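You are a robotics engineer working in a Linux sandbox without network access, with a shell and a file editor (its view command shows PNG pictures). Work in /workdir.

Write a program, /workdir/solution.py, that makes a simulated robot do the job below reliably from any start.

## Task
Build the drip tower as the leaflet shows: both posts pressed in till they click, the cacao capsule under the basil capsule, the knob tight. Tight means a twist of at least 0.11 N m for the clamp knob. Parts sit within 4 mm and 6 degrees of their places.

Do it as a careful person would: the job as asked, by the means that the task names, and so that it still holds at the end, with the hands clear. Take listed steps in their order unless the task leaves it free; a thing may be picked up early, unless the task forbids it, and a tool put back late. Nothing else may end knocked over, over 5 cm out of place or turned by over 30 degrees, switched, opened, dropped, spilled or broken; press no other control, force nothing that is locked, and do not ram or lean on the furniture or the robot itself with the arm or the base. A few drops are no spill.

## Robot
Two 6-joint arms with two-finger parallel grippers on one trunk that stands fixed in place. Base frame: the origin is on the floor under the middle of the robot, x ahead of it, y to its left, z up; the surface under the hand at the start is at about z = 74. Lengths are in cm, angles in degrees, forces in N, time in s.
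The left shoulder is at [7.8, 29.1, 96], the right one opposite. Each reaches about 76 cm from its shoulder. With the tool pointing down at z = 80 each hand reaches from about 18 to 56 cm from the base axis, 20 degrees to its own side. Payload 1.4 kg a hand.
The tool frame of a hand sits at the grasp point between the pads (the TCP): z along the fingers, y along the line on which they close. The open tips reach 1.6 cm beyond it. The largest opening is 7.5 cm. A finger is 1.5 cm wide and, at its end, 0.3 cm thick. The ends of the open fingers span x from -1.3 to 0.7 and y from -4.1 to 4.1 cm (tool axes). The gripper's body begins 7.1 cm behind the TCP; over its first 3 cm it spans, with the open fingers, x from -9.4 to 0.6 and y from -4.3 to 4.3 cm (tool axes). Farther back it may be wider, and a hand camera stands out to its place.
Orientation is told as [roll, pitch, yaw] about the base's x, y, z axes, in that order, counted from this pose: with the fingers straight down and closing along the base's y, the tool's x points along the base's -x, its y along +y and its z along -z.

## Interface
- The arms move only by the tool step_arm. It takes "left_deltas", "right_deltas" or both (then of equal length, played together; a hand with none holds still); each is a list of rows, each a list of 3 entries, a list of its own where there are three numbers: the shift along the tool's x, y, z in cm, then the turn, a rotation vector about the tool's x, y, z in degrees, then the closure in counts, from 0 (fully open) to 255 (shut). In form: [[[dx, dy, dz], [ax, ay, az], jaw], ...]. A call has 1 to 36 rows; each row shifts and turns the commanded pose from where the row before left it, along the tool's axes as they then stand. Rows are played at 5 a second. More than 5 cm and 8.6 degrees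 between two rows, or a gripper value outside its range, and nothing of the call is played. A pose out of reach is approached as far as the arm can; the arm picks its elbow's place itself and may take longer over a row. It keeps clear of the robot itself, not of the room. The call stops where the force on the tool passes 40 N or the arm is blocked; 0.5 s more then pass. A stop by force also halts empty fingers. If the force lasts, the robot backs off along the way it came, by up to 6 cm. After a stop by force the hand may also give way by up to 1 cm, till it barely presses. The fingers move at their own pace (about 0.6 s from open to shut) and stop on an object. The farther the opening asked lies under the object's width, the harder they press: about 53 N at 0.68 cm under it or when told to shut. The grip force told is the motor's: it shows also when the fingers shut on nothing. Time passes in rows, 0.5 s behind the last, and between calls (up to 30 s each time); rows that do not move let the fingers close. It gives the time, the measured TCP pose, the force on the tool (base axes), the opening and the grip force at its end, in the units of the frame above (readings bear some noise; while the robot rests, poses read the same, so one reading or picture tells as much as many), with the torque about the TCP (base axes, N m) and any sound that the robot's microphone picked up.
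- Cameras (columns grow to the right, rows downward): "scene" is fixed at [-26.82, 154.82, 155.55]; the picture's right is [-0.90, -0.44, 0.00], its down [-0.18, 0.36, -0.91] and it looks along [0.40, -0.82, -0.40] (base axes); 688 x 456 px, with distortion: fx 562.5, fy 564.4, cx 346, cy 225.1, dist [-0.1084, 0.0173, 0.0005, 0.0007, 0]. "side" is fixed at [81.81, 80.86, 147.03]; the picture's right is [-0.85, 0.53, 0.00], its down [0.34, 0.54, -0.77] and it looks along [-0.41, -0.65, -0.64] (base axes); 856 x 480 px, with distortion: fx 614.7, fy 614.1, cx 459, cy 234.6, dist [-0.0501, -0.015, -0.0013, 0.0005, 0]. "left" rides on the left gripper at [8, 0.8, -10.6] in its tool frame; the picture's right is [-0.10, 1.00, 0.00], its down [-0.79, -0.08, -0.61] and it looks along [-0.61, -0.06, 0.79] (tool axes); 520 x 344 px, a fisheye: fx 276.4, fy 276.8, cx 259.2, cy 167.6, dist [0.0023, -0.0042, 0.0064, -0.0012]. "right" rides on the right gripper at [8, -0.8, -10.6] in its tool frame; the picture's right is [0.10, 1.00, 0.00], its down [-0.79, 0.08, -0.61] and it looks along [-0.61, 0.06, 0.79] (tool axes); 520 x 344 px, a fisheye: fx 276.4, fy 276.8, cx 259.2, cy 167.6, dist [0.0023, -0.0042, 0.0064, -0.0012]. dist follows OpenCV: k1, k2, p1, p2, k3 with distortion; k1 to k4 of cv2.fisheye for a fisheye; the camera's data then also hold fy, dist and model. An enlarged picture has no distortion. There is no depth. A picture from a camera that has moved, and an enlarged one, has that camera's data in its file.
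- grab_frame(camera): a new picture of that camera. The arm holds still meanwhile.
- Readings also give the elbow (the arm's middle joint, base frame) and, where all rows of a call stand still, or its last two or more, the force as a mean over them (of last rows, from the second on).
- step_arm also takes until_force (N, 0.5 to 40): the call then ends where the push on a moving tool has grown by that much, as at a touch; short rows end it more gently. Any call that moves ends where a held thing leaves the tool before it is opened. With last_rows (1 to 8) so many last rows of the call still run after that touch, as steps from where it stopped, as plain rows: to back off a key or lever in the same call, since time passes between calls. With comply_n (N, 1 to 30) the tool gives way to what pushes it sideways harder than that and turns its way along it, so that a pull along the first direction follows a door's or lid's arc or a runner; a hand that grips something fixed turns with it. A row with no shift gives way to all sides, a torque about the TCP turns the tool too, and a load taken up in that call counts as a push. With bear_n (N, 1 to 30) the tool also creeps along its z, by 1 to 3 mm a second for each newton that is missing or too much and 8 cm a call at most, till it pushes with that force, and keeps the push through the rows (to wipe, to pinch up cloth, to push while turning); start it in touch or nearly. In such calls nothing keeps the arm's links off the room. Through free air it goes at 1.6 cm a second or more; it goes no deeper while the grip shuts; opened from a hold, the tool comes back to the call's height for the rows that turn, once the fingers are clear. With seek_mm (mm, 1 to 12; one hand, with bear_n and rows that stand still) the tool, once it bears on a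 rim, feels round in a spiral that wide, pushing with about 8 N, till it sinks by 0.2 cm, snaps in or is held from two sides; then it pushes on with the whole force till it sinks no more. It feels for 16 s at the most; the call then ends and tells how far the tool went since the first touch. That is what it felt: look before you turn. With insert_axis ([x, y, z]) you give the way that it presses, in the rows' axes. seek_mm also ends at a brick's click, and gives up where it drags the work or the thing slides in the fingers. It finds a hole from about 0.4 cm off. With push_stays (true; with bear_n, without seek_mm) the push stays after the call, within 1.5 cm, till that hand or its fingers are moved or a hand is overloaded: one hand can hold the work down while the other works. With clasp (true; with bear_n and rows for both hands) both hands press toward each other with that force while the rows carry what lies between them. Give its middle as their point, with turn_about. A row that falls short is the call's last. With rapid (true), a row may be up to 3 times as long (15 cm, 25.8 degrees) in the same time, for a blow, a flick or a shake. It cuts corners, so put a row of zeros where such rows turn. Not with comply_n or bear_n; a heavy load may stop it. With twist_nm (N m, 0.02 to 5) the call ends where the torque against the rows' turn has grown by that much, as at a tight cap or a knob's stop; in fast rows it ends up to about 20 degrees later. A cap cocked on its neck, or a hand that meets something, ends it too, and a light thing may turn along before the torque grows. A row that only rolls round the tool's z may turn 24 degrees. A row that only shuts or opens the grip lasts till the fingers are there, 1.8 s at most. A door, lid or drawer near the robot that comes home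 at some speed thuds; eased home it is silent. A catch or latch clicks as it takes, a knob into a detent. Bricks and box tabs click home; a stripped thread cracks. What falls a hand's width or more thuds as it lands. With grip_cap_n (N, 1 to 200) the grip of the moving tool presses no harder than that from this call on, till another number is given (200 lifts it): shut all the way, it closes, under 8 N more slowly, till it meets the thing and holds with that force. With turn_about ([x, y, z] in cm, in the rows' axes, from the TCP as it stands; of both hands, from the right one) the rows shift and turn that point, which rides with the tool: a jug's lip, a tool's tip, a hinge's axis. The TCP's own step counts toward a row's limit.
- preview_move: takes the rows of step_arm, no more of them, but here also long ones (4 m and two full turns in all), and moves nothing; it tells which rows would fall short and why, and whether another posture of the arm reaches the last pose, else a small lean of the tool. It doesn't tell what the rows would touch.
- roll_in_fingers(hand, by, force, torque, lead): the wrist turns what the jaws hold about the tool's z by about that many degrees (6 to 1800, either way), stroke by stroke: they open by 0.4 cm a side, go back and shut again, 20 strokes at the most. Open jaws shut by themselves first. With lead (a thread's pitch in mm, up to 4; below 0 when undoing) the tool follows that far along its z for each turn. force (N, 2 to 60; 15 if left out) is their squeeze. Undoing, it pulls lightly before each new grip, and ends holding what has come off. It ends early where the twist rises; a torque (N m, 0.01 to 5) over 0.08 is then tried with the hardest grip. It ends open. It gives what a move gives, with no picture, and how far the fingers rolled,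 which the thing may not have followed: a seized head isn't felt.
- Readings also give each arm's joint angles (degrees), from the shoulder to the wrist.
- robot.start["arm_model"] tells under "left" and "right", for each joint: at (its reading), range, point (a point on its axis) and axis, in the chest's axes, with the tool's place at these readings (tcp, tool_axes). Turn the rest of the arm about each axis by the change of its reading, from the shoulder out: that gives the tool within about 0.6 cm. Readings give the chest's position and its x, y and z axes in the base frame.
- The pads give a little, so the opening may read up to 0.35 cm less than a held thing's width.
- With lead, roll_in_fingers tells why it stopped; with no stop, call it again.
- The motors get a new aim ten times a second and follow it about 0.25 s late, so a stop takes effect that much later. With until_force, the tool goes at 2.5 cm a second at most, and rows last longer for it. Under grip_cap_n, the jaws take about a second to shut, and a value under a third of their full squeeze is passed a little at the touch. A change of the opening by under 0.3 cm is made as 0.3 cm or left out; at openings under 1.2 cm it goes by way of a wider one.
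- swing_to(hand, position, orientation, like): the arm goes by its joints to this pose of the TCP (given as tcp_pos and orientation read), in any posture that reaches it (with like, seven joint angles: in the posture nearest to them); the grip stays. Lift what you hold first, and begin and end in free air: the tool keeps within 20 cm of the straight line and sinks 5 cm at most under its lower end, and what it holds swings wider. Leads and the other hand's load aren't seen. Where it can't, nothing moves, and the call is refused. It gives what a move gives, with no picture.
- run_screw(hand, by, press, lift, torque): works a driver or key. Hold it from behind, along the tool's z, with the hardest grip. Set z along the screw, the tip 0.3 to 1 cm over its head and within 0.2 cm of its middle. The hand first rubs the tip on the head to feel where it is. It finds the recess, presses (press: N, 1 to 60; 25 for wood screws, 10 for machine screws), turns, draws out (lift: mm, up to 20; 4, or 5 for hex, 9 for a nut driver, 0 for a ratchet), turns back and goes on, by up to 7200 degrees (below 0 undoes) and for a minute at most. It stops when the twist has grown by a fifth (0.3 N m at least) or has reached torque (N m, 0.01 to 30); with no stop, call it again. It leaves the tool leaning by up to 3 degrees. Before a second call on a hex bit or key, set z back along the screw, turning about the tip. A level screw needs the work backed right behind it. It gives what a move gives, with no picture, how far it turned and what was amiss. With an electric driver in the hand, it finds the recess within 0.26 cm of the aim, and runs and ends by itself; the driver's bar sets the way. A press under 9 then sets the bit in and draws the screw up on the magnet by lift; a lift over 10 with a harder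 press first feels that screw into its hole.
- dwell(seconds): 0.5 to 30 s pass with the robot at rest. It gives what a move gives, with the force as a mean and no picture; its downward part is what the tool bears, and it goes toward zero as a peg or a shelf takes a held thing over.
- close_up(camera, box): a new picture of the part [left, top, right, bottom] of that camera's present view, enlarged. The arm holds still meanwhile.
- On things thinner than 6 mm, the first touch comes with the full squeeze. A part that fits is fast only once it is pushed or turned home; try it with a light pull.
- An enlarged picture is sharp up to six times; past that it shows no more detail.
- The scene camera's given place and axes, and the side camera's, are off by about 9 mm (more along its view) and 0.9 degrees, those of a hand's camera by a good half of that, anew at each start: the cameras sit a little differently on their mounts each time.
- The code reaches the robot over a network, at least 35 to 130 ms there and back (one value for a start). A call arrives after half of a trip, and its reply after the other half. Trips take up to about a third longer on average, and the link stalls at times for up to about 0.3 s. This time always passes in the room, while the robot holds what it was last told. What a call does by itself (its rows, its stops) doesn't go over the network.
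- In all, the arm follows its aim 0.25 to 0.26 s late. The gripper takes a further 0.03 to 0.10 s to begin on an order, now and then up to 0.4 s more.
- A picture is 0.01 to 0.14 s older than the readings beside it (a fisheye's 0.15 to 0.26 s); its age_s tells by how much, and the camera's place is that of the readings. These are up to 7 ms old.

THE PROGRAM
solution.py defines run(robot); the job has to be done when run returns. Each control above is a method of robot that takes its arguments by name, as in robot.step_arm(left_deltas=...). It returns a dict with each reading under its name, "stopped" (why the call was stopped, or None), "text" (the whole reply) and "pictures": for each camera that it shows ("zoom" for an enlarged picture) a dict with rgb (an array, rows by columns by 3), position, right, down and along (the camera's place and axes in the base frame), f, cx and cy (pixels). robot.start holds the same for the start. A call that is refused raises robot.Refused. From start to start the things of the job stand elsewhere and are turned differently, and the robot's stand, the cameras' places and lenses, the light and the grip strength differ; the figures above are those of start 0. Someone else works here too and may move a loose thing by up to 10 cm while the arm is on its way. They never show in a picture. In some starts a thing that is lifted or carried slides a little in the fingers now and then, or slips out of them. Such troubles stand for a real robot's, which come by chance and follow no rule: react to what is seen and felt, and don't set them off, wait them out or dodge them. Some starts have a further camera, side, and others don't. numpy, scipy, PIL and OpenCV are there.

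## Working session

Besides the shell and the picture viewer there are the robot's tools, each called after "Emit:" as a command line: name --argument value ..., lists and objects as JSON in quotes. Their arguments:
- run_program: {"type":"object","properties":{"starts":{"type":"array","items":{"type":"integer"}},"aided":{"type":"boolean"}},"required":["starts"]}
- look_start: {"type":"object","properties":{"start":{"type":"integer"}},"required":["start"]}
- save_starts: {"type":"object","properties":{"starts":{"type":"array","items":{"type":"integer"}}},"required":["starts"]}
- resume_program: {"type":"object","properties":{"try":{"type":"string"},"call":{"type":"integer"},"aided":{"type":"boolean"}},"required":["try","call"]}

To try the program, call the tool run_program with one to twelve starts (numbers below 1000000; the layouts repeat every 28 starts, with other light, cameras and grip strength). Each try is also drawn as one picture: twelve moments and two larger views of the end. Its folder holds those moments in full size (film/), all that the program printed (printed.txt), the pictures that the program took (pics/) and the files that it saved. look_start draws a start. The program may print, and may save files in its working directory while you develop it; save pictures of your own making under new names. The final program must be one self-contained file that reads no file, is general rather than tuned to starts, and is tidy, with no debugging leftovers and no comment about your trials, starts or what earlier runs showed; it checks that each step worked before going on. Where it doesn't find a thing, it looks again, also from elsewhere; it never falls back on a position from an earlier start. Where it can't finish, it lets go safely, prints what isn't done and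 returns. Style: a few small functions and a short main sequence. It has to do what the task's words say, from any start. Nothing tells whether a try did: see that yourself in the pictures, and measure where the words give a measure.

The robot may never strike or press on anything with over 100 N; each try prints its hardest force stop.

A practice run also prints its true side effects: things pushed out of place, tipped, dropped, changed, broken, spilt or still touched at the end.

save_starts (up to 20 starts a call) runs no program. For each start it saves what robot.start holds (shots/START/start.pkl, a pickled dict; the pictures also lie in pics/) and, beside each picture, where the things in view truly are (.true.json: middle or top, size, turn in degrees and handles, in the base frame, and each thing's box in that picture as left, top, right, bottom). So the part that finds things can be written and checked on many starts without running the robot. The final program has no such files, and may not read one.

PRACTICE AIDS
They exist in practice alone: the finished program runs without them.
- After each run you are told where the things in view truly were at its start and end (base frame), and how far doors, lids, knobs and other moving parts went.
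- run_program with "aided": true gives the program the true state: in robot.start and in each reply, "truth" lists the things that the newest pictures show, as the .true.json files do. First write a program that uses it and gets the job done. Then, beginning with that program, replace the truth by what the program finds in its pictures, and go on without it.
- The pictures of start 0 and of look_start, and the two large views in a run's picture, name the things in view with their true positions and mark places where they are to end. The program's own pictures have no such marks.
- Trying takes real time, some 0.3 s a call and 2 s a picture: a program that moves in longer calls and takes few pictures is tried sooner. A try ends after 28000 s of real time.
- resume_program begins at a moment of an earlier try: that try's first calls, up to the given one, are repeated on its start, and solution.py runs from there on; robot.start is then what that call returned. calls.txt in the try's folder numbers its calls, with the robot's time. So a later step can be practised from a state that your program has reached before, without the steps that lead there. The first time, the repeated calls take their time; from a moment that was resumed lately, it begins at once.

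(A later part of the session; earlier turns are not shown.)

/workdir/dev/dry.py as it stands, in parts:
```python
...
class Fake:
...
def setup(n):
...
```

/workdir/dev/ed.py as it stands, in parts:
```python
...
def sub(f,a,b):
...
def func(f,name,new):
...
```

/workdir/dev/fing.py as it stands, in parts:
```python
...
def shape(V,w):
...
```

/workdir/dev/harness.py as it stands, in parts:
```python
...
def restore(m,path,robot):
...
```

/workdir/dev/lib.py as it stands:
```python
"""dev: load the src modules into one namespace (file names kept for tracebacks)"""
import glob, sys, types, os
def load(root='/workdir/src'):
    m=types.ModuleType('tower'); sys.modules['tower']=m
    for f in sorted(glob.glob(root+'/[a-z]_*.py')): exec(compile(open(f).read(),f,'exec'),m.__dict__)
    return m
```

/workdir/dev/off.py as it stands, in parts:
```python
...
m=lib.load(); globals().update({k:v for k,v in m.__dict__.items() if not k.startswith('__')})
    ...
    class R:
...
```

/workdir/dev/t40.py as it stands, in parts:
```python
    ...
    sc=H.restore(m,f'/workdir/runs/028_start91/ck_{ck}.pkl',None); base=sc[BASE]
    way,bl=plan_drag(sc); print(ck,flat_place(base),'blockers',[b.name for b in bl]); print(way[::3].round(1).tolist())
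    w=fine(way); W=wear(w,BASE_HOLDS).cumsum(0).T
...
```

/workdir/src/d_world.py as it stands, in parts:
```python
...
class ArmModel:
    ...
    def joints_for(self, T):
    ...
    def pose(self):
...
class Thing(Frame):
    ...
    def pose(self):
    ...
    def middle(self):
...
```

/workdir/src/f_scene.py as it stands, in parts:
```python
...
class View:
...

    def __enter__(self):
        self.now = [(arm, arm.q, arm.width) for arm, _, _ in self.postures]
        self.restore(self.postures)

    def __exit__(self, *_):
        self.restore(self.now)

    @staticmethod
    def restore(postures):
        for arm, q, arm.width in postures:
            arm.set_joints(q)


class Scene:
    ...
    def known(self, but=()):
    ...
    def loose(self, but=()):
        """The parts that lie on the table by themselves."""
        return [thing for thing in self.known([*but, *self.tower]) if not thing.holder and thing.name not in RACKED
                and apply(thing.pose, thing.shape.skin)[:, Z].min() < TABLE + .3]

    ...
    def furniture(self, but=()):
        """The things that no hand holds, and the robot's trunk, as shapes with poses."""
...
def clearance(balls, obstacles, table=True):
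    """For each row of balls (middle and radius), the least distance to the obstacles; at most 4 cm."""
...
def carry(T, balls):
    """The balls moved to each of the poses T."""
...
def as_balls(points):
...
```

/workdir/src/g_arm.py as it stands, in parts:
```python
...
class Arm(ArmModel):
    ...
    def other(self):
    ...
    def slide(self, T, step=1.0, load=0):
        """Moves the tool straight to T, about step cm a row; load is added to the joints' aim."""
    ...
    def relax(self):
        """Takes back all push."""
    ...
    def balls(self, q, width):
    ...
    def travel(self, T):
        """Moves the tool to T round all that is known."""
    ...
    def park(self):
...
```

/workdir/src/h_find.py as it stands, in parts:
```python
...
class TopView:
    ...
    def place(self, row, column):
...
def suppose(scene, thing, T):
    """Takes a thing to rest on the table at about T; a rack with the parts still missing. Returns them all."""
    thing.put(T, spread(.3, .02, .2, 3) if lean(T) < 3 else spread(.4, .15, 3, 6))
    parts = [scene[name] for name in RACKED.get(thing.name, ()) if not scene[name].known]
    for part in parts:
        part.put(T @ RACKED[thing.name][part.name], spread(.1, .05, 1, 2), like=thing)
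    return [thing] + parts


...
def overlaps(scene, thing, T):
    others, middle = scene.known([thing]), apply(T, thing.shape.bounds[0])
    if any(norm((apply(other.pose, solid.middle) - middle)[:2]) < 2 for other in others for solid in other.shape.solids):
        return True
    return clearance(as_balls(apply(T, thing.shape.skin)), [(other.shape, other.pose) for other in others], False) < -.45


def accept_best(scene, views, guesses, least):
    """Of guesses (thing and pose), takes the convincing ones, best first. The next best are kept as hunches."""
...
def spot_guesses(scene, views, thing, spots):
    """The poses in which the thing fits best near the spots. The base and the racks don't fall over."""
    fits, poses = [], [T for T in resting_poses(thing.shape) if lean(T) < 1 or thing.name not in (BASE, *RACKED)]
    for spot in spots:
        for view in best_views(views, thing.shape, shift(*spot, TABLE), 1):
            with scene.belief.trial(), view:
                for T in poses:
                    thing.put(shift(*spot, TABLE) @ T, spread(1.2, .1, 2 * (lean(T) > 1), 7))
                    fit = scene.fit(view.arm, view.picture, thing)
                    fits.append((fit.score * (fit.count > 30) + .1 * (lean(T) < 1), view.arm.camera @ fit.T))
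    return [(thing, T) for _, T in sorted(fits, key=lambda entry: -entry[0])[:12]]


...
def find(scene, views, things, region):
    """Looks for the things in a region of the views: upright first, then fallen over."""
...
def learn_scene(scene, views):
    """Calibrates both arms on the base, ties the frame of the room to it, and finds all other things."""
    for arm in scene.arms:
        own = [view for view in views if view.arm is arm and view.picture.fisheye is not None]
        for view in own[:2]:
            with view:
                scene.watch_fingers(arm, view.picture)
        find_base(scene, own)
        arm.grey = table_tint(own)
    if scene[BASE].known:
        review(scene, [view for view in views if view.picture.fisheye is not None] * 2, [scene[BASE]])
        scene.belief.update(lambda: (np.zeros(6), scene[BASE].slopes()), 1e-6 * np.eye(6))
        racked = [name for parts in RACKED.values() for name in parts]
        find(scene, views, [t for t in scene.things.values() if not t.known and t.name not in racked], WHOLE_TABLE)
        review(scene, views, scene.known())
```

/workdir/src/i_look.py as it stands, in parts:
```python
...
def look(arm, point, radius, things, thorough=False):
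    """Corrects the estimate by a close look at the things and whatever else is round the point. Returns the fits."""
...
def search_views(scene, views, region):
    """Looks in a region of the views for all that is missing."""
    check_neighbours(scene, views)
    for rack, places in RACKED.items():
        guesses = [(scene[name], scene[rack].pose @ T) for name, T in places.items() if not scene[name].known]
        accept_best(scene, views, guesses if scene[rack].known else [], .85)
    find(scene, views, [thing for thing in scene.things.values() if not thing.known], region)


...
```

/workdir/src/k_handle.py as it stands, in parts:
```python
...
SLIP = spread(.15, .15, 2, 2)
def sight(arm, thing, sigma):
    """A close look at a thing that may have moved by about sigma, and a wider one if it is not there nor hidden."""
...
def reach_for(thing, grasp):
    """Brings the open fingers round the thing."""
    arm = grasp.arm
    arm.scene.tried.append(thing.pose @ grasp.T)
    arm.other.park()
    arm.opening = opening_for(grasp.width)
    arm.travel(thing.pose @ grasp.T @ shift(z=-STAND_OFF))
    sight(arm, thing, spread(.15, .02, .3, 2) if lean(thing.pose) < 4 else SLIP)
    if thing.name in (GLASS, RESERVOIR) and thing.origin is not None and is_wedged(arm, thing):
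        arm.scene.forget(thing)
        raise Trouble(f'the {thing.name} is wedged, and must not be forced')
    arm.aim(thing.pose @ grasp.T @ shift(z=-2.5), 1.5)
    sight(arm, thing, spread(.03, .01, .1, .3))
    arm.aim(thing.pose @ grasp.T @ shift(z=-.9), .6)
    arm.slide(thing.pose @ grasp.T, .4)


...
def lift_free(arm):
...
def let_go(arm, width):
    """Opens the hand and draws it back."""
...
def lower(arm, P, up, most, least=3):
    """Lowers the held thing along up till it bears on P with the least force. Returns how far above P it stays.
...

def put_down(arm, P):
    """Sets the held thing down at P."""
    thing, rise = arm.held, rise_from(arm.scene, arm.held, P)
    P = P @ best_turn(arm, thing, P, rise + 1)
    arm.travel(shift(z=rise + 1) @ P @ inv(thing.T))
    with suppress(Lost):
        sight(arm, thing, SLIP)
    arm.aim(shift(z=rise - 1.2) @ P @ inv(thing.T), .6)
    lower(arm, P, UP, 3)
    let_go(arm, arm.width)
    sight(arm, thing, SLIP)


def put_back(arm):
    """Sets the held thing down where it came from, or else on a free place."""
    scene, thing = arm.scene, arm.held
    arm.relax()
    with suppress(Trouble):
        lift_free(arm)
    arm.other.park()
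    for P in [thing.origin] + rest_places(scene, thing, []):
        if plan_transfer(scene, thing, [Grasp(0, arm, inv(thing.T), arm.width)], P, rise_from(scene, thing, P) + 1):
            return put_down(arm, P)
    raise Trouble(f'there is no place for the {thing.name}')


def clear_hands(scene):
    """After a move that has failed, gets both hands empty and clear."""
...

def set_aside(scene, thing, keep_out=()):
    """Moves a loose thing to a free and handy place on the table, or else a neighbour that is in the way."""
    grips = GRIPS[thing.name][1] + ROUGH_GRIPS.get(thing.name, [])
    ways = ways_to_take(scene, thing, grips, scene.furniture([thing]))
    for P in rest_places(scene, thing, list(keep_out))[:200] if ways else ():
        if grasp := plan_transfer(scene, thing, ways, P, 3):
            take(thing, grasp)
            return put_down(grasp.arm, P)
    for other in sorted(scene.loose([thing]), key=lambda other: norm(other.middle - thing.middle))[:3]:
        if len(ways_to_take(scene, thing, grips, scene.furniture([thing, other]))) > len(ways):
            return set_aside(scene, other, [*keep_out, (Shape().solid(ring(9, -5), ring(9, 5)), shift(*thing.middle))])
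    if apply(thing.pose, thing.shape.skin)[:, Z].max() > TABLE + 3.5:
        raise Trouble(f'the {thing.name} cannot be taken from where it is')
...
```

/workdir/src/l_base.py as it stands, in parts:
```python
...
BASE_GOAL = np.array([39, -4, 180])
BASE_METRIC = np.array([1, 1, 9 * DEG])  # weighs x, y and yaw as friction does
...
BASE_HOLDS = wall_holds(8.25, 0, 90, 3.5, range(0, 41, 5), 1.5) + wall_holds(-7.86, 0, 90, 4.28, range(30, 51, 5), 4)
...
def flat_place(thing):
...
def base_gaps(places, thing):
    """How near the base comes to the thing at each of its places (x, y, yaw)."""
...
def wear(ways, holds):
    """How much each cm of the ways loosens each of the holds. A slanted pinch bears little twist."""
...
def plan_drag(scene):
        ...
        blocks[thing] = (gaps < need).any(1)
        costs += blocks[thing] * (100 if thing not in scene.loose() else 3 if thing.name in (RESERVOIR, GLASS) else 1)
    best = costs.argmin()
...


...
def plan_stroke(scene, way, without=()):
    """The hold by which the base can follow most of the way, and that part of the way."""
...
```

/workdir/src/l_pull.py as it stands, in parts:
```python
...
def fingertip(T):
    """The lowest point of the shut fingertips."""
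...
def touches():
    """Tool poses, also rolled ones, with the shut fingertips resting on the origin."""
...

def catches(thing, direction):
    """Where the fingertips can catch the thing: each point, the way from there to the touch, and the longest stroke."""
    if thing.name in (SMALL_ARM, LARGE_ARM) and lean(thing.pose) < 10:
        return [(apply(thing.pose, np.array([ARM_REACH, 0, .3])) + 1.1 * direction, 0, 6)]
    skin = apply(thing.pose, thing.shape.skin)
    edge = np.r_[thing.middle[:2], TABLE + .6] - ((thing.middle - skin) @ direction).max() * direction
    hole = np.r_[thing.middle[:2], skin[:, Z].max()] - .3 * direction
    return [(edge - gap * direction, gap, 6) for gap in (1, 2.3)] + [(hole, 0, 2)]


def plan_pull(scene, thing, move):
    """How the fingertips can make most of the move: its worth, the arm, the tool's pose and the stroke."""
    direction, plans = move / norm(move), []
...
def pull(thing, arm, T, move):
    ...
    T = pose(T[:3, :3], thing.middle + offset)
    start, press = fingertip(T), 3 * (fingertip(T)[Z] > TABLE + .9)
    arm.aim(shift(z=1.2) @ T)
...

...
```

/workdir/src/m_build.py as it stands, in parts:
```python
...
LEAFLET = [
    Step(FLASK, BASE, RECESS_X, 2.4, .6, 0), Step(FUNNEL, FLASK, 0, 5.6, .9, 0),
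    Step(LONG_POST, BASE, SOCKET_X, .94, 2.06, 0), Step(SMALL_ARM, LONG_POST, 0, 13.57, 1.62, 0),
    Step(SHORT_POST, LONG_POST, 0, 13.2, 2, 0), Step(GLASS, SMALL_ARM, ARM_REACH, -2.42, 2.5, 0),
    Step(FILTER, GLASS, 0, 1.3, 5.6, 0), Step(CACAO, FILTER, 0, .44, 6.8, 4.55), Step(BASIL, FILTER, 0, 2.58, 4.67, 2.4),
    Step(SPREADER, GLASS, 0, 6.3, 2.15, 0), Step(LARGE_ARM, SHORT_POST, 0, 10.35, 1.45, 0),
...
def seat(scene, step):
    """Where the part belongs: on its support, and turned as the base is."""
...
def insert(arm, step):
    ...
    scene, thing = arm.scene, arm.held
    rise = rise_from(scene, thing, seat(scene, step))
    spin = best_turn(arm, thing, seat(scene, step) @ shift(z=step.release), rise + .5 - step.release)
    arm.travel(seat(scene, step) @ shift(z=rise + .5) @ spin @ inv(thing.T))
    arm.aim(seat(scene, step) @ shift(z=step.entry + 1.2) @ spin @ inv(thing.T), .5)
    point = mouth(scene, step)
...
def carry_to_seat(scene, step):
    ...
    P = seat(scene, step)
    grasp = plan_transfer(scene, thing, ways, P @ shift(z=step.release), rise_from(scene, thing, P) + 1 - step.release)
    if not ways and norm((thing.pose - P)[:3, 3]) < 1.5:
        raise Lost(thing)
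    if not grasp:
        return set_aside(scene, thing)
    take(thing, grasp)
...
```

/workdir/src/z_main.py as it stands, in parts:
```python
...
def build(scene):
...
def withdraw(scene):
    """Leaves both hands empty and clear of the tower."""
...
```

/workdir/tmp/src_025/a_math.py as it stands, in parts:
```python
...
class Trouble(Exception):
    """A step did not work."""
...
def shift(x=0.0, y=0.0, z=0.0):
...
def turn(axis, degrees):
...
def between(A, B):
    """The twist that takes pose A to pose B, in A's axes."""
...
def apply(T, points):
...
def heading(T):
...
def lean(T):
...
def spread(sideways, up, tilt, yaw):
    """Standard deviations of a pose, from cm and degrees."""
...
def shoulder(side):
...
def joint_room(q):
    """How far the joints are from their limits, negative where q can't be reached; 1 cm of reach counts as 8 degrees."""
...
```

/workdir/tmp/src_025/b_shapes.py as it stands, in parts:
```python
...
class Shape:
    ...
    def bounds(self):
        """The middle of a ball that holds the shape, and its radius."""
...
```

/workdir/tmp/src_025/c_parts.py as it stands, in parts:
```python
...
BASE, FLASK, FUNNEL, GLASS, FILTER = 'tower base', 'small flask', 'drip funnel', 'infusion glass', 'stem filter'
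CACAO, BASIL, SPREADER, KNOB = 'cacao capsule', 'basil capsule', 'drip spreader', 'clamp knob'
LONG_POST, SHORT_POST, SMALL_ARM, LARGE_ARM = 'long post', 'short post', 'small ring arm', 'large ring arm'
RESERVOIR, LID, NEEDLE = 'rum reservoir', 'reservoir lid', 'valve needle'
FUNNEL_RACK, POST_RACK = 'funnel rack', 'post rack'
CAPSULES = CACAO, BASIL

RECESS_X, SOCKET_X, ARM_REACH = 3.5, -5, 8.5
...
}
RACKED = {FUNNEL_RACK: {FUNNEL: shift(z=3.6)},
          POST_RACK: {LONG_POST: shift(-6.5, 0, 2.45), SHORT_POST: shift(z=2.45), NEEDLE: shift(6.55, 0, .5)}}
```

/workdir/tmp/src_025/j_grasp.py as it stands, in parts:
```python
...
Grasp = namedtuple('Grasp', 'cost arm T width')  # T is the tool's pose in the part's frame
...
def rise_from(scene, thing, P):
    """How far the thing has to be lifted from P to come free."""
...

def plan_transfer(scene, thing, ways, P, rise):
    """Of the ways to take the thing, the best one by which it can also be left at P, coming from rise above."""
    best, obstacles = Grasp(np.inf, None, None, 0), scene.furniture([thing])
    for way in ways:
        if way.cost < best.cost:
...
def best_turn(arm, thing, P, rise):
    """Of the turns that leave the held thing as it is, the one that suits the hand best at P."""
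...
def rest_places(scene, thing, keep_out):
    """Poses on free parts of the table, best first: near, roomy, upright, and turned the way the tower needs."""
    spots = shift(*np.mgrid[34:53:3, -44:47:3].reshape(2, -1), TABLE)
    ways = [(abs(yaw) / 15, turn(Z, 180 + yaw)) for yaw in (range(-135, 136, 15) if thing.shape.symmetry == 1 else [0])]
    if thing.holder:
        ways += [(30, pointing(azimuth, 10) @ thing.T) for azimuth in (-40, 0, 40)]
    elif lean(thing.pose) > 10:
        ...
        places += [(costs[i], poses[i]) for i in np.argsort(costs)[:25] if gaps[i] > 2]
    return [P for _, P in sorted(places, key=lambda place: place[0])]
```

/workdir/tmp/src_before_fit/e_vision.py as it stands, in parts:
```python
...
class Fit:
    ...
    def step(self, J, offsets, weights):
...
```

```bash
cd /workdir/dev; export OMP_NUM_THREADS=1 OPENBLAS_NUM_THREADS=1; cat > t41.py <<'E'
from off import *
import harness as H
sc=H.restore(m,f'/workdir/runs/028_start39/ck_928_1564.9.pkl',None); th=sc[LARGE_ARM]
print(th.pose[:3,3],heading(th.pose),apply(th.pose,np.array([8.5,0,0])),'rack',sc[POST_RACK].pose[:3,3],heading(sc[POST_RACK].pose))
for a in sc.arms: print(a.name,a.root.T[:3,3],between(shoulder(a.side),a.root.T)[3:]/DEG,a.zero.value)
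obstacles=sc.furniture([th])
for az in range(90,271,15):
    d=np.array([np.cos(az*DEG),np.sin(az*DEG),0]); poses=shift(*np.outer(np.arange(13),d).T)@th.pose
    gaps=clearance(carry(poses,as_balls(th.shape.skin)),obstacles,False)
    out=[]
    for arm in sc.arms:
      for (point,gap,longest) in catches(th,d):
        S=shift(*point)@touches(); q=arm.joints_for(np.array([S@shift(z=-5),shift(z=1.2)@S,S])); r=joint_room(q).min(0); u=r>3
        out.append(f'{arm.name} room {r.max():.0f} n {u.sum()}')
        if u.any():
            b=arm.balls(q[:,u],0); out.append(f'clear {clearance(b,obstacles,False).min(0).max():.1f} table {(b[...,2]-b[...,3]-74-.8*(b[...,3]>0)).min((0,2)).max():.1f}')
    print(az,gaps[::3].round(1),out)
E
python t41.py; python dry.py 11 | cut -c1-600
```

```text
[73.61  1.13 73.95] -109.2909209738099 [70.8  -6.89 73.98] rack [ 60.26 -15.74  74.04] -89.38164199102947
left [ 6.72 30.24 96.17] [ 0.43 -0.91  0.08] [-0.16  0.2   0.09 -2.64 -1.42  0.94]
right [  6.18 -30.2   95.89] [ 0.23 -0.64  0.28] [ 0.48 -0.15 -0.52 -3.03  1.59  0.78]
90 [4. 4. 4. 4. 4.] ['left room 22 n 97', 'clear 2.0 table 0.3', 'right room 46 n 326', 'clear -0.3 table 0.3']
105 [4.  3.3 3.2 4.  4. ] ['left room 23 n 109', 'clear 1.9 table 0.3', 'right room 46 n 342', 'clear -0.3 table 0.3']
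120 [4.  2.6 2.3 3.5 4. ] ['left room 25 n 112', 'clear 2.2 table 0.3', 'right room 47 n 360', 'clear -0.3 table 0.3']
135 [4.  2.  1.4 2.1 4. ] ['left room 26 n 121', 'clear 2.0 table 0.3', 'right room 47 n 370', 'clear -0.0 table 0.3']
150 [4.  1.5 0.2 0.3 1.7] ['left room 26 n 123', 'clear 1.8 table 0.3', 'right room 48 n 382', 'clear -0.2 table 0.3']
165 [ 4.   1.2 -0.9 -0.9 -0.9] ['left room 26 n 122', 'clear 1.6 table 0.3', 'right room 48 n 392', 'clear -0.3 table 0.3']
180 [ 4.   1.1 -0.9 -0.9 -0.9] ['left room 25 n 115', 'clear 1.5 table 0.3', 'right room 49 n 399', 'clear 0.3 table 0.3']
195 [ 4.   1.1 -0.9 -0.9 -0.9] ['left room 24 n 108', 'clear 1.5 table 0.3', 'right room 49 n 403', 'clear 0.1 table 0.3']
210 [ 4.   1.4 -0.9 -0.9 -0.9] ['left room 22 n 99', 'clear 0.8 table 0.2', 'right room 49 n 402', 'clear -0.2 table 0.3']
225 [ 4.   1.9 -0.2 -0.9 -0.9] ['left room 20 n 82', 'clear 0.6 table 0.0', 'right room 49 n 398', 'clear -0.0 table 0.3']
240 [ 4.   2.5  1.  -0.5 -0.9] ['left room 18 n 67', 'clear 0.4 table 0.0', 'right room 48 n 393', 'clear 0.2 table 0.3']
255 [4.  3.2 2.4 1.6 0.8] ['left room 15 n 58', 'clear 0.4 table 0.0', 'right room 48 n 380', 'clear -0.2 table 0.3']
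270 [4.  4.  4.  4.  3.9] ['left room 13 n 45', 'clear 0.4 table -0.0', 'right room 47 n 370', 'clear -0.0 table 0.3']
11 27s sprea:l20(1) >(52,25) small:r10(2) >(48,-35) drag:l15w2.8x19[ 42.   3. 215.] drag:r10w2.8x11[ 38.  -2. 185.] flask:l15(1) funne:l35(2) long:r35(2) small:r20(2) short:r30(2) glass:l25(2) filte:l40(3) cacao:r20(2) basil:r25(2) sprea:l25(2) PULL:arm:l50[-3.   5.2] knob:r20(1) >(43,-17) large:r45(8) >(48,-29) large:r30(3) knob:r35(2) reser:l30(2) lid:l35(3) needl:r40(4)
```

```bash
cd /workdir/dev; export OMP_NUM_THREADS=1 OPENBLAS_NUM_THREADS=1; cat > t41.py <<'E'
from off import *
import harness as H
sc=H.restore(m,f'/workdir/runs/028_start39/ck_928_1564.9.pkl',None); th=sc[LARGE_ARM]
obstacles=sc.furniture([th]); A,Tl,R=(a.ravel() for a in np.mgrid[-90:91:10, 10:71:5, -100:101:25])
for az in (120,135):
    d=np.array([np.cos(az*DEG),np.sin(az*DEG),0])
    for arm in sc.arms:
      for (point,gap,longest) in catches(th,d):
        S=shift(*point)@touches(); q=arm.joints_for(np.array([S@shift(z=-5),shift(z=1.2)@S,S,shift(*2*d)@S])); r=joint_room(q); u=r.min(0)>0
        b=arm.balls(q[:,u],0); c=clearance(b,obstacles,False); t=(b[...,2]-b[...,3]-74-.8*(b[...,3]>0)).min(2)
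        s=np.minimum(np.minimum(c.min(0)-.8,t.min(0)),(r[:,u].min(0)-3)/8)
        for i in np.argsort(-s)[:4]: print(az,arm.name,A[u][i],Tl[u][i],R[u][i],'room',r[:,u][:,i].round(0),'clear',c[:,i].round(1),'table',t[:,i].round(1),[t_.name for t_ in sc.known([th]) if clearance(b[:,i],[(t_.shape,t_.pose)],False).min()<1.5],q[2,u][i].round())
E
python t41.py
```

```text
120 left -20 50 -100 room [13.  3.  2. 14.] clear [1.2 0.9 0.8 2.1] table [3.4 1.4 0.2 0.2] ['post rack'] [ 29.  90.  26.  16.  97. 105.]
120 left -60 60 50 room [30.  2.  1. 14.] clear [4.  1.6 0.8 1.2] table [ 2.   0.7 -0.5 -0.5] ['post rack'] [ 26.  93.  21.  13.  62. -69.]
120 left -20 55 -100 room [13. 12. 11. 14.] clear [1.1 0.8 0.8 2.2] table [ 2.2  0.6 -0.6 -0.6] ['post rack'] [ 29.  85.  40.   2.  98. 105.]
120 left -30 55 -100 room [21.  8.  7. 20.] clear [2.  2.  1.6 2.4] table [ 2.2  0.6 -0.6 -0.6] [] [26. 88. 34.  4. 88. 97.]
120 right -10 50 25 room [28.  4.  4.  4.] clear [ 1.2  0.9 -0.3 -0.3] table [3.5 1.5 0.3 0.3] ['short post', 'post rack'] [ 24.  84.  29.  26. 114.  48.]
120 right 0 50 25 room [39. 11. 11. 12.] clear [ 1.2  0.9 -0.3 -0.3] table [3.5 1.5 0.3 0.3] ['tower base', 'post rack'] [ 22.  79.  40.  16. 106.  39.]
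120 right 10 50 25 room [44. 14. 14. 16.] clear [ 1.2 -0.6 -0.6 -0.3] table [3.5 1.5 0.3 0.3] ['tower base', 'post rack'] [20. 77. 44. 13. 97. 31.]
120 right 20 50 25 room [44. 13. 13. 16.] clear [ 1.1 -0.6 -0.6 -0.3] table [3.5 1.5 0.3 0.3] ['tower base', 'clamp knob', 'post rack'] [18. 78. 43. 13. 88. 24.]
135 left -20 50 -100 room [12.  4.  3. 13.] clear [1.  0.8 0.6 1.7] table [3.4 1.4 0.2 0.2] ['post rack'] [ 29.  89.  28.  15.  98. 105.]
135 left -70 60 75 room [13.  2.  1. 15.] clear [4.  1.4 1.4 1.9] table [ 2.5  1.2 -0.  -0. ] ['post rack'] [  25.   93.   22.   16.   52. -102.]
135 left -60 60 50 room [31.  3.  2. 17.] clear [3.1 1.4 0.6 1.2] table [ 2.   0.7 -0.5 -0.5] ['post rack'] [ 27.  91.  24.  11.  62. -69.]
135 left -20 55 -100 room [13. 13. 12. 13.] clear [1.  0.7 0.7 1.6] table [ 2.2  0.6 -0.6 -0.6] ['post rack'] [ 29.  85.  41.   1.  98. 105.]
135 right -10 50 25 room [30.  6.  6. 11.] clear [ 1.1  0.9 -0.3 -0.3] table [3.5 1.5 0.3 0.3] ['short post', 'post rack'] [ 24.  82.  33.  24. 114.  48.]
135 right 0 50 25 room [41. 13. 13. 19.] clear [ 1.1  0.9 -0.3 -0.3] table [3.5 1.5 0.3 0.3] ['tower base', 'post rack'] [ 22.  78.  43.  15. 106.  39.]
135 right 10 50 25 room [47. 16. 16. 23.] clear [ 1.2 -0.3 -0.3 -0.3] table [3.5 1.5 0.3 0.3] ['tower base', 'post rack'] [20. 76. 46. 11. 97. 31.]
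135 right 20 50 25 room [46. 15. 15. 22.] clear [ 1.2 -0.4 -0.4 -0.3] table [3.5 1.5 0.3 0.3] ['tower base', 'clamp knob', 'post rack'] [18. 77. 45. 11. 87. 24.]
```

```bash
cd /workdir/dev; export OMP_NUM_THREADS=1 OPENBLAS_NUM_THREADS=1; python - <<'E'
from ed import *
sub('c_parts.py','''CAPSULES = CACAO, BASIL
''','''CAPSULES, BEAKERS, RACKS = (CACAO, BASIL), (GLASS, RESERVOIR), (FUNNEL_RACK, POST_RACK)
''')
sub('c_parts.py','''RACKED = {FUNNEL_RACK: {FUNNEL: shift(z=3.6)},
          POST_RACK: {LONG_POST: shift(-6.5, 0, 2.45), SHORT_POST: shift(z=2.45), NEEDLE: shift(6.55, 0, .5)}}
''','''NESTS = {  # the parts that a rack has holes for, and their poses there
    FUNNEL_RACK: {FUNNEL: shift(z=3.6), GLASS: shift(-9.02, 0, 1.05), RESERVOIR: shift(-18.81, 0, 1.25)},
    POST_RACK: {LONG_POST: shift(-6.5, 0, 2.45), SHORT_POST: shift(z=2.45), NEEDLE: shift(6.55, 0, .5)}}
RACKED = FUNNEL, LONG_POST, SHORT_POST, NEEDLE  # these come in their racks
''')
sub('f_scene.py','thing.name not in RACKED','thing.name not in RACKS')
sub('f_scene.py','''    @staticmethod
    def arm_shapes(arm):''','''    def nests(self, thing, near=None):
        """The thing's pose in its hole in a rack, if it has one and that is near the given pose."""
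        poses = [self[rack].pose @ NESTS[rack][thing.name] for rack in RACKS if self[rack].known and thing.name in NESTS[rack]]
        return [P for P in poses if near is None or norm((P - near)[:3, 3]) < 1]

    @staticmethod
    def arm_shapes(arm):''')
sub('h_find.py','''    parts = [scene[name] for name in RACKED.get(thing.name, ()) if not scene[name].known]
    for part in parts:
        part.put(T @ RACKED[thing.name][part.name], spread(.1, .05, 1, 2), like=thing)''','''    parts = [scene[name] for name in NESTS.get(thing.name, ()) if name in RACKED and not scene[name].known]
    for part in parts:
        part.put(T @ NESTS[thing.name][part.name], spread(.1, .05, 1, 2), like=thing)''')
sub('h_find.py','''    others, middle = scene.known([thing]), apply(T, thing.shape.bounds[0])
''','''    others, middle = scene.known([thing]), apply(T, thing.shape.bounds[0])
    if scene.nests(thing, T):
        return False
''')
sub('h_find.py','thing.name not in (BASE, *RACKED)','thing.name not in (BASE, *RACKS)')
sub('h_find.py','''        racked = [name for parts in RACKED.values() for name in parts]
''','')
sub('h_find.py','t.name not in racked]','t.name not in RACKED]')
sub('i_look.py','''    for rack, places in RACKED.items():
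        guesses = [(scene[name], scene[rack].pose @ T) for name, T in places.items() if not scene[name].known]
        accept_best(scene, views, guesses if scene[rack].known else [], .85)
    find(scene, views, [thing for thing in scene.things.values() if not thing.known], region)''','''    missing = [thing for thing in scene.things.values() if not thing.known]
    accept_best(scene, views, [(thing, P) for thing in missing for P in scene.nests(thing)], .85)
    find(scene, views, missing, region)''')
sub('z_main.py','thing.name not in RACKED','thing.name not in RACKS')
sub('j_grasp.py','''    """Poses on free parts of the table, best first: near, roomy, upright, and turned the way the tower needs."""''',
 '''    """Free places, best first: in a rack, else on the table and near, roomy, upright and turned as the tower needs."""''')
sub('j_grasp.py','''if thing.shape.symmetry == 1 else [0])]
''','''if thing.shape.symmetry == 1 else [0])
            if thing.name != NEEDLE]
''')
sub('j_grasp.py','''    return [P for _, P in sorted(places, key=lambda place: place[0])]''','''    nests = [] if scene.nests(thing, thing.pose) else scene.nests(thing)
    return nests + [P for _, P in sorted(places, key=lambda place: place[0])]''')
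sub('k_handle.py','if thing.name in (GLASS, RESERVOIR) and thing.origin is not None and is_wedged','if thing.name in BEAKERS and is_wedged')
func('k_handle.py','put_down','''
def put_down(arm, P):
    """Sets the held thing down at P, on the table or in a rack. A beaker is not pressed on its nozzle."""
    scene, thing = arm.scene, arm.held
    rise, nested = rise_from(scene, thing, P), scene.nests(thing, P)
    P = P @ best_turn(arm, thing, P, rise + 1)
    arm.travel(shift(z=rise + 1) @ P @ inv(thing.T))
    for _ in range(3):
        with suppress(Lost):
            sight(arm, thing, SLIP)
        if nested:
            look(arm, thing.pose[:3, 3], 8, [thing])
            P[:3, 3] = scene.nests(thing)[0][:3, 3]
        arm.aim(shift(z=rise - 1.2) @ P @ inv(thing.T), .6)
        if lower(arm, P, UP, *((6, 3) if nested else (3, 3 * (thing.name not in BEAKERS)))) < .8:
            let_go(arm, arm.width)
            return sight(arm, thing, SLIP)
        arm.slide(shift(z=rise) @ P @ inv(thing.T), .6)
    raise Trouble(f'the {thing.name} does not come to rest')
''')
func('k_handle.py','put_back','''
def put_back(arm):
    """Sets the held thing down where it came from, or else on a free place."""
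    scene, thing = arm.scene, arm.held
    arm.relax()
    with suppress(Trouble):
        lift_free(arm)
    arm.other.park()
    places = rest_places(scene, thing, [])
    for P in scene.nests(thing) + [thing.origin] + places:
        if plan_transfer(scene, thing, [Grasp(0, arm, inv(thing.T), arm.width)], P):
            return put_down(arm, P)
    raise Trouble(f'there is no place for the {thing.name}')
''')
sub('k_handle.py',"    places = rest_places(scene, thing, [])\n    for P in scene.nests(thing) + [thing.origin] + places:","    for P in scene.nests(thing) + [thing.origin] + rest_places(scene, thing, []):")
sub('k_handle.py','plan_transfer(scene, thing, ways, P, 3)','plan_transfer(scene, thing, ways, P)')
sub('k_handle.py','''def set_aside(scene, thing, keep_out=()):
    """Moves a loose thing to a free and handy place on the table, or else a neighbour that is in the way."""
''','''def burden(scene, thing):
    """A loose thing that leans over this one, if there is any."""
    lifted = carry(shift(z=np.arange(1, 5)) @ thing.pose, as_balls(thing.shape.skin))
    return next((other for other in scene.loose([thing]) if lean(other.pose) > 10 and other.middle[Z] > thing.middle[Z] + 1
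                 and clearance(lifted, [(other.shape, other.pose)], False).min() < .5), None)


def set_aside(scene, thing, keep_out=()):
    """Moves a loose thing to a free and handy place, or else a neighbour that is in the way."""
    if other := burden(scene, thing):
        return set_aside(scene, other, keep_out)
''')
sub('j_grasp.py','''def plan_transfer(scene, thing, ways, P, rise):
    """Of the ways to take the thing, the best one by which it can also be left at P, coming from rise above."""
    best, obstacles = Grasp(np.inf, None, None, 0), scene.furniture([thing])
''','''def plan_transfer(scene, thing, ways, P):
    """Of the ways to take the thing, the best one by which it can also be lowered to P."""
    best, obstacles, rise = Grasp(np.inf, None, None, 0), scene.furniture([thing]), rise_from(scene, thing, P) + 1
''')
sub('m_build.py','''    grasp = plan_transfer(scene, thing, ways, P @ shift(z=step.release), rise_from(scene, thing, P) + 1 - step.release)
''','''    grasp = plan_transfer(scene, thing, ways, P @ shift(z=step.release))
''')
sub('m_build.py','''    if not grasp:
        return set_aside''','''    if not grasp or burden(scene, thing):
        return set_aside''')
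sub('l_base.py','thing.name in (RESERVOIR, GLASS)','thing.name in BEAKERS')
E
grep -n "RACKED\|RACKS" ../src/*.py | cut -c1-160; python - <<'E'
from dry import *
sc=setup(1)
for st in LEAFLET:
    th=sc[st.name]; P=seat(sc,st); print(st.name, rise_from(sc,th,P)+1-st.release, rise_from(sc,th,P@shift(z=st.release))+1); th.put(P,np.zeros(6))
E
```

```text
../src/c_parts.py:10:CAPSULES, BEAKERS, RACKS = (CACAO, BASIL), (GLASS, RESERVOIR), (FUNNEL_RACK, POST_RACK)
../src/c_parts.py:78:RACKED = FUNNEL, LONG_POST, SHORT_POST, NEEDLE  # these come in their racks
../src/f_scene.py:74:        return [thing for thing in self.known([*but, *self.tower]) if not thing.holder and thing.name not in RACKS
../src/f_scene.py:79:        poses = [self[rack].pose @ NESTS[rack][thing.name] for rack in RACKS if self[rack].known and thing.name in NESTS[rack]]
../src/h_find.py:189:    parts = [scene[name] for name in NESTS.get(thing.name, ()) if name in RACKED and not scene[name].known]
../src/h_find.py:241:    fits, poses = [], [T for T in resting_poses(thing.shape) if lean(T) < 1 or thing.name not in (BASE, *RACKS)]
../src/h_find.py:281:        find(scene, views, [t for t in scene.things.values() if not t.known and t.name not in RACKED], WHOLE_TABLE)
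../src/z_main.py:12:    for thing in sorted(scene.things.values(), key=lambda thing: thing.name not in RACKS):
small flask 3 3
drip funnel 3 3
long post 5 5
small ring arm 4 4
short post 4 4
infusion glass 5 5
stem filter 8 8
cacao capsule 3.45 3
basil capsule 3.6 3
drip spreader 3 3
large ring arm 4 4
clamp knob 2.3 3
rum reservoir 5 5
reservoir lid 3 3
valve needle 9 9
```

```bash
cd /workdir/dev; export OMP_NUM_THREADS=1 OPENBLAS_NUM_THREADS=1; python - <<'E'
from ed import *
sub('m_build.py','''    rise = rise_from(scene, thing, seat(scene, step))
    spin = best_turn(arm, thing, seat(scene, step) @ shift(z=step.release), rise + .5 - step.release)
    arm.travel(seat(scene, step) @ shift(z=rise + .5) @ spin @ inv(thing.T))
''','''    rise = max(rise_from(scene, thing, seat(scene, step)) + .5, step.entry + 1.5)
    spin = best_turn(arm, thing, seat(scene, step) @ shift(z=step.release), rise - step.release)
    arm.travel(seat(scene, step) @ shift(z=rise) @ spin @ inv(thing.T))
''')
func('l_pull.py','catches','''
def catches(thing, direction):
    """Where the fingertips can catch the thing: each point, the way from there to the touch, and the longest stroke."""
    if thing.name in (SMALL_ARM, LARGE_ARM) and lean(thing.pose) < 10:
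        hoop, collar = apply(thing.pose, np.array([[ARM_REACH, 0, .3], [0, 0, 1.4]]))
        rim = hoop + (thing.shape.solids[1].bore - .3) * direction + .65 * UP
        return [(hoop + 1.1 * direction, 0, 6), (collar + .3 * direction, 0, 3), (rim, 0, 3)]
    skin = apply(thing.pose, thing.shape.skin)
    edge = np.r_[thing.middle[:2], TABLE + .6] - ((thing.middle - skin) @ direction).max() * direction
    hole = np.r_[thing.middle[:2], skin[:, Z].max()] - .3 * direction
    return [(edge - gap * direction, gap, 6) for gap in (1, 2.3)] + [(hole, 0, 2)]
''')
sub('l_pull.py','3 * (fingertip(T)[Z] > TABLE + .9)','3 * (fingertip(T)[Z] > TABLE + .8)')
func('l_base.py','plan_drag','''
def towed(start, holds, random, count):
    """Ways of ten places along which the base trails after one of the holds, when that is pulled toward the robot."""
    points = np.array([hold.T[:, 3] for hold in holds])[random.integers(len(holds), size=count), :, None]
    pulls = apply(turn(Z, random.uniform(130, 230, count)), np.array([[1, 0, 0]]))[:, 0]
    steps, places = random.uniform(.5, 2, (count, 1)), [np.tile(start, (count, 1))]
    for _ in range(9):
        levers = (turn(Z, places[-1][:, 2]) @ points)[:, :3, 0]
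        moves = np.c_[pulls[:, :2], np.cross(levers, pulls)[:, Z] * DEG / BASE_METRIC[2] ** 2]
        places.append(places[-1] + steps * moves / norm(moves * BASE_METRIC, axis=1, keepdims=True))
    return np.array(places)


def drag_ways(start, holds, random):
    """Many ways of twenty places from the start to near the goal, and what speaks against each."""
    offsets = random.uniform(-1, 1, (3000, 3)) * [2.5, 4, 12]
    goals = BASE_GOAL + offsets
    vias = start + (goals - start) * random.uniform(-.2, 1.2, goals.shape).clip(0, 1) + random.normal(0, [3, 5, 20], goals.shape)
    vias[:, 0] = vias[:, 0].clip(34, max(start[0], 45))
    first = np.concatenate([np.linspace(start, vias[:2500], 10), towed(start, holds, random, 500)], 1)
    ways = np.concatenate([first, np.linspace(first[-1], goals, 11)[1:]]).swapaxes(0, 1)
    steps = norm(np.gradient(ways, axis=1) * BASE_METRIC, axis=2)
    early = steps * np.exp(-steps.cumsum(1) / 8) / 8
    costs = steps.sum(1) / 22 + norm(offsets / [2.5, 4, 12], axis=1) / 2 + 100 * (ways[..., 0].min(1) < min(start[0], 34) - 1)
    return ways, costs + (early[..., None] * wear(ways, holds) ** .5).sum(1).min(1)


def plan_drag(scene):
    """A way for the base (rows of x, y, yaw) that passes the racks, and the loose things that are in that way."""
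    base, loose, blocks = scene[BASE], scene.loose(), {}
    holds = [hold for hold in BASE_HOLDS if any(joint_room(arm.joints_for(base.pose @ hold.T)) > 4 for arm in scene.arms)]
    ways, costs = drag_ways(flat_place(base), holds or BASE_HOLDS, np.random.default_rng(0))
    for thing in scene.known([base]):
        gaps = base_gaps(ways, thing)
        need = np.minimum(np.linspace(gaps[0, 0] - .3, gaps[0, 0] + 6, 20), np.r_[[2] * 19, 3])
        blocks[thing] = (gaps < need).any(1)
        costs += blocks[thing] * (100 if thing not in loose else 3 if thing.name in BEAKERS else 1)
    for best in np.argsort(costs)[:40]:
        if costs[best] < 100 and plan_stroke(scene, ways[best], loose):
            return ways[best], [thing for thing in blocks if blocks[thing][best]]
    raise Trouble('there is no free way for the base')
''')
E
sed -i "s/for ck in .*/for ck in ('177_227.4','199_302.4','219_357.6','247_408.9'):/" t40.py; python t40.py | grep -v "^   "; cat > t42.py <<'E'
from dry import *
import harness as H
for run,ck in [a.split(':') for a in sys.argv[1:]]:
    sc=H.restore(m,glob.glob(f'/workdir/runs/{run}/ck_{ck}_*.pkl')[0],Fake(None)); out.clear(); t=time.time()
    for a in sc.arms: a.bias=np.zeros(6); a.q=a.command
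    try: m.build(sc); m.withdraw(sc)
    except Trouble as e: out.append('FAIL '+str(e))
    print(run,ck,f'{time.time()-t:.0f}s',*out,flush=True)
E
python t42.py 028_start39:928 028_start91:94 028_start91:247 028_start42:94 | cut -c1-700
```

```text
177_227.4 [ 71.63   5.39 271.4 ] blockers []
[[71.6, 5.4, 271.4], [67.3, 6.0, 294.2], [62.5, 6.6, 313.6], [57.4, 7.4, 327.8], [51.8, 4.2, 283.6], [46.3, 1.1, 239.3], [40.8, -2.0, 195.0]]
plan ('left', 4.28, 17)
199_302.4 [ 71.03   8.59 265.63] blockers []
[[71.0, 8.6, 265.6], [66.8, 7.1, 289.9], [62.6, 5.6, 314.0], [58.1, 4.0, 335.5], [52.4, 2.0, 289.5], [46.7, 0.0, 243.4], [41.0, -2.0, 197.4]]
plan ('left', 4.28, 17)
219_357.6 [ 70.5   10.61 261.55] blockers []
[[70.5, 10.6, 261.6], [66.3, 9.1, 285.5], [62.1, 7.6, 309.9], [57.6, 6.1, 332.1], [52.1, 3.4, 287.0], [46.5, 0.8, 242.0], [41.0, -1.8, 197.0]]
plan ('left', 4.28, 17)
247_408.9 [ 70.51  10.6  261.55] blockers []
[[70.5, 10.6, 261.6], [66.3, 9.1, 285.5], [62.1, 7.6, 309.9], [57.6, 6.1, 332.1], [52.1, 3.4, 287.0], [46.5, 0.8, 242.0], [41.0, -1.8, 197.0]]
plan ('left', 4.28, 17)Traceback (most recent call last):
  File "/workdir/dev/t42.py", line 6, in <module>
    try: m.build(sc); m.withdraw(sc)
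         ~~~~~~~^^^^
  File "/workdir/src/z_main.py", line 68, in build
    persist(scene, step)
    ~~~~~~~^^^^^^^^^^^^^
  File "/workdir/src/z_main.py", line 50, in persist
    clear_hands(scene) if failed else advance(scene, step)
                                      ~~~~~~~^^^^^^^^^^^^^
  File "/workdir/src/z_main.py", line 34, in advance
    return carry_to_seat(scene, step)
  File "/workdir/src/m_build.py", line 133, in carry_to_seat
    take(thing, grasp)
    ~~~~^^^^^^^^^^^^^^
  File "/workdir/dev/dry.py", line 36, in w
    def w(*a,**k): f(*a,**k); return g(*a,**k)
                                     ~^^^^^^^^
  File "/workdir/src/k_handle.py", line 55, in take
    reach_for(thing, grasp)
    ~~~~~~~~~^^^^^^^^^^^^^^
  File "/workdir/dev/dry.py", line 36, in w
    def w(*a,**k): f(*a,**k); return g(*a,**k)
                                     ~^^^^^^^^
  File "/workdir/src/k_handle.py", line 37, in reach_for
    if thing.name in BEAKERS and is_wedged(arm, thing):
                                 ~~~~~~~~~^^^^^^^^^^^^
  File "/workdir/src/k_handle.py", line 20, in is_wedged
    scene, eye, picture = arm.scene, arm.camera[:3, 3], zoom(arm, glass.middle, 6).picture
                                                        ~~~~^^^^^^^^^^^^^^^^^^^^^^
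  File "/workdir/src/i_look.py", line 19, in zoom
    return arm.snap(np.r_[centre - half, centre + half])
           ~~~~~~~~^^^^^^^^^^^^^^^^^^^^^^^^^^^^^^^^^^^^^
  File "/workdir/src/g_arm.py", line 217, in snap
    self.robot.close_up(camera=self.name, box=[int(b) for b in box]))
    ^^^^^^^^^^^^^^^^^^^
AttributeError: 'Fake' object has no attribute 'close_up'
```

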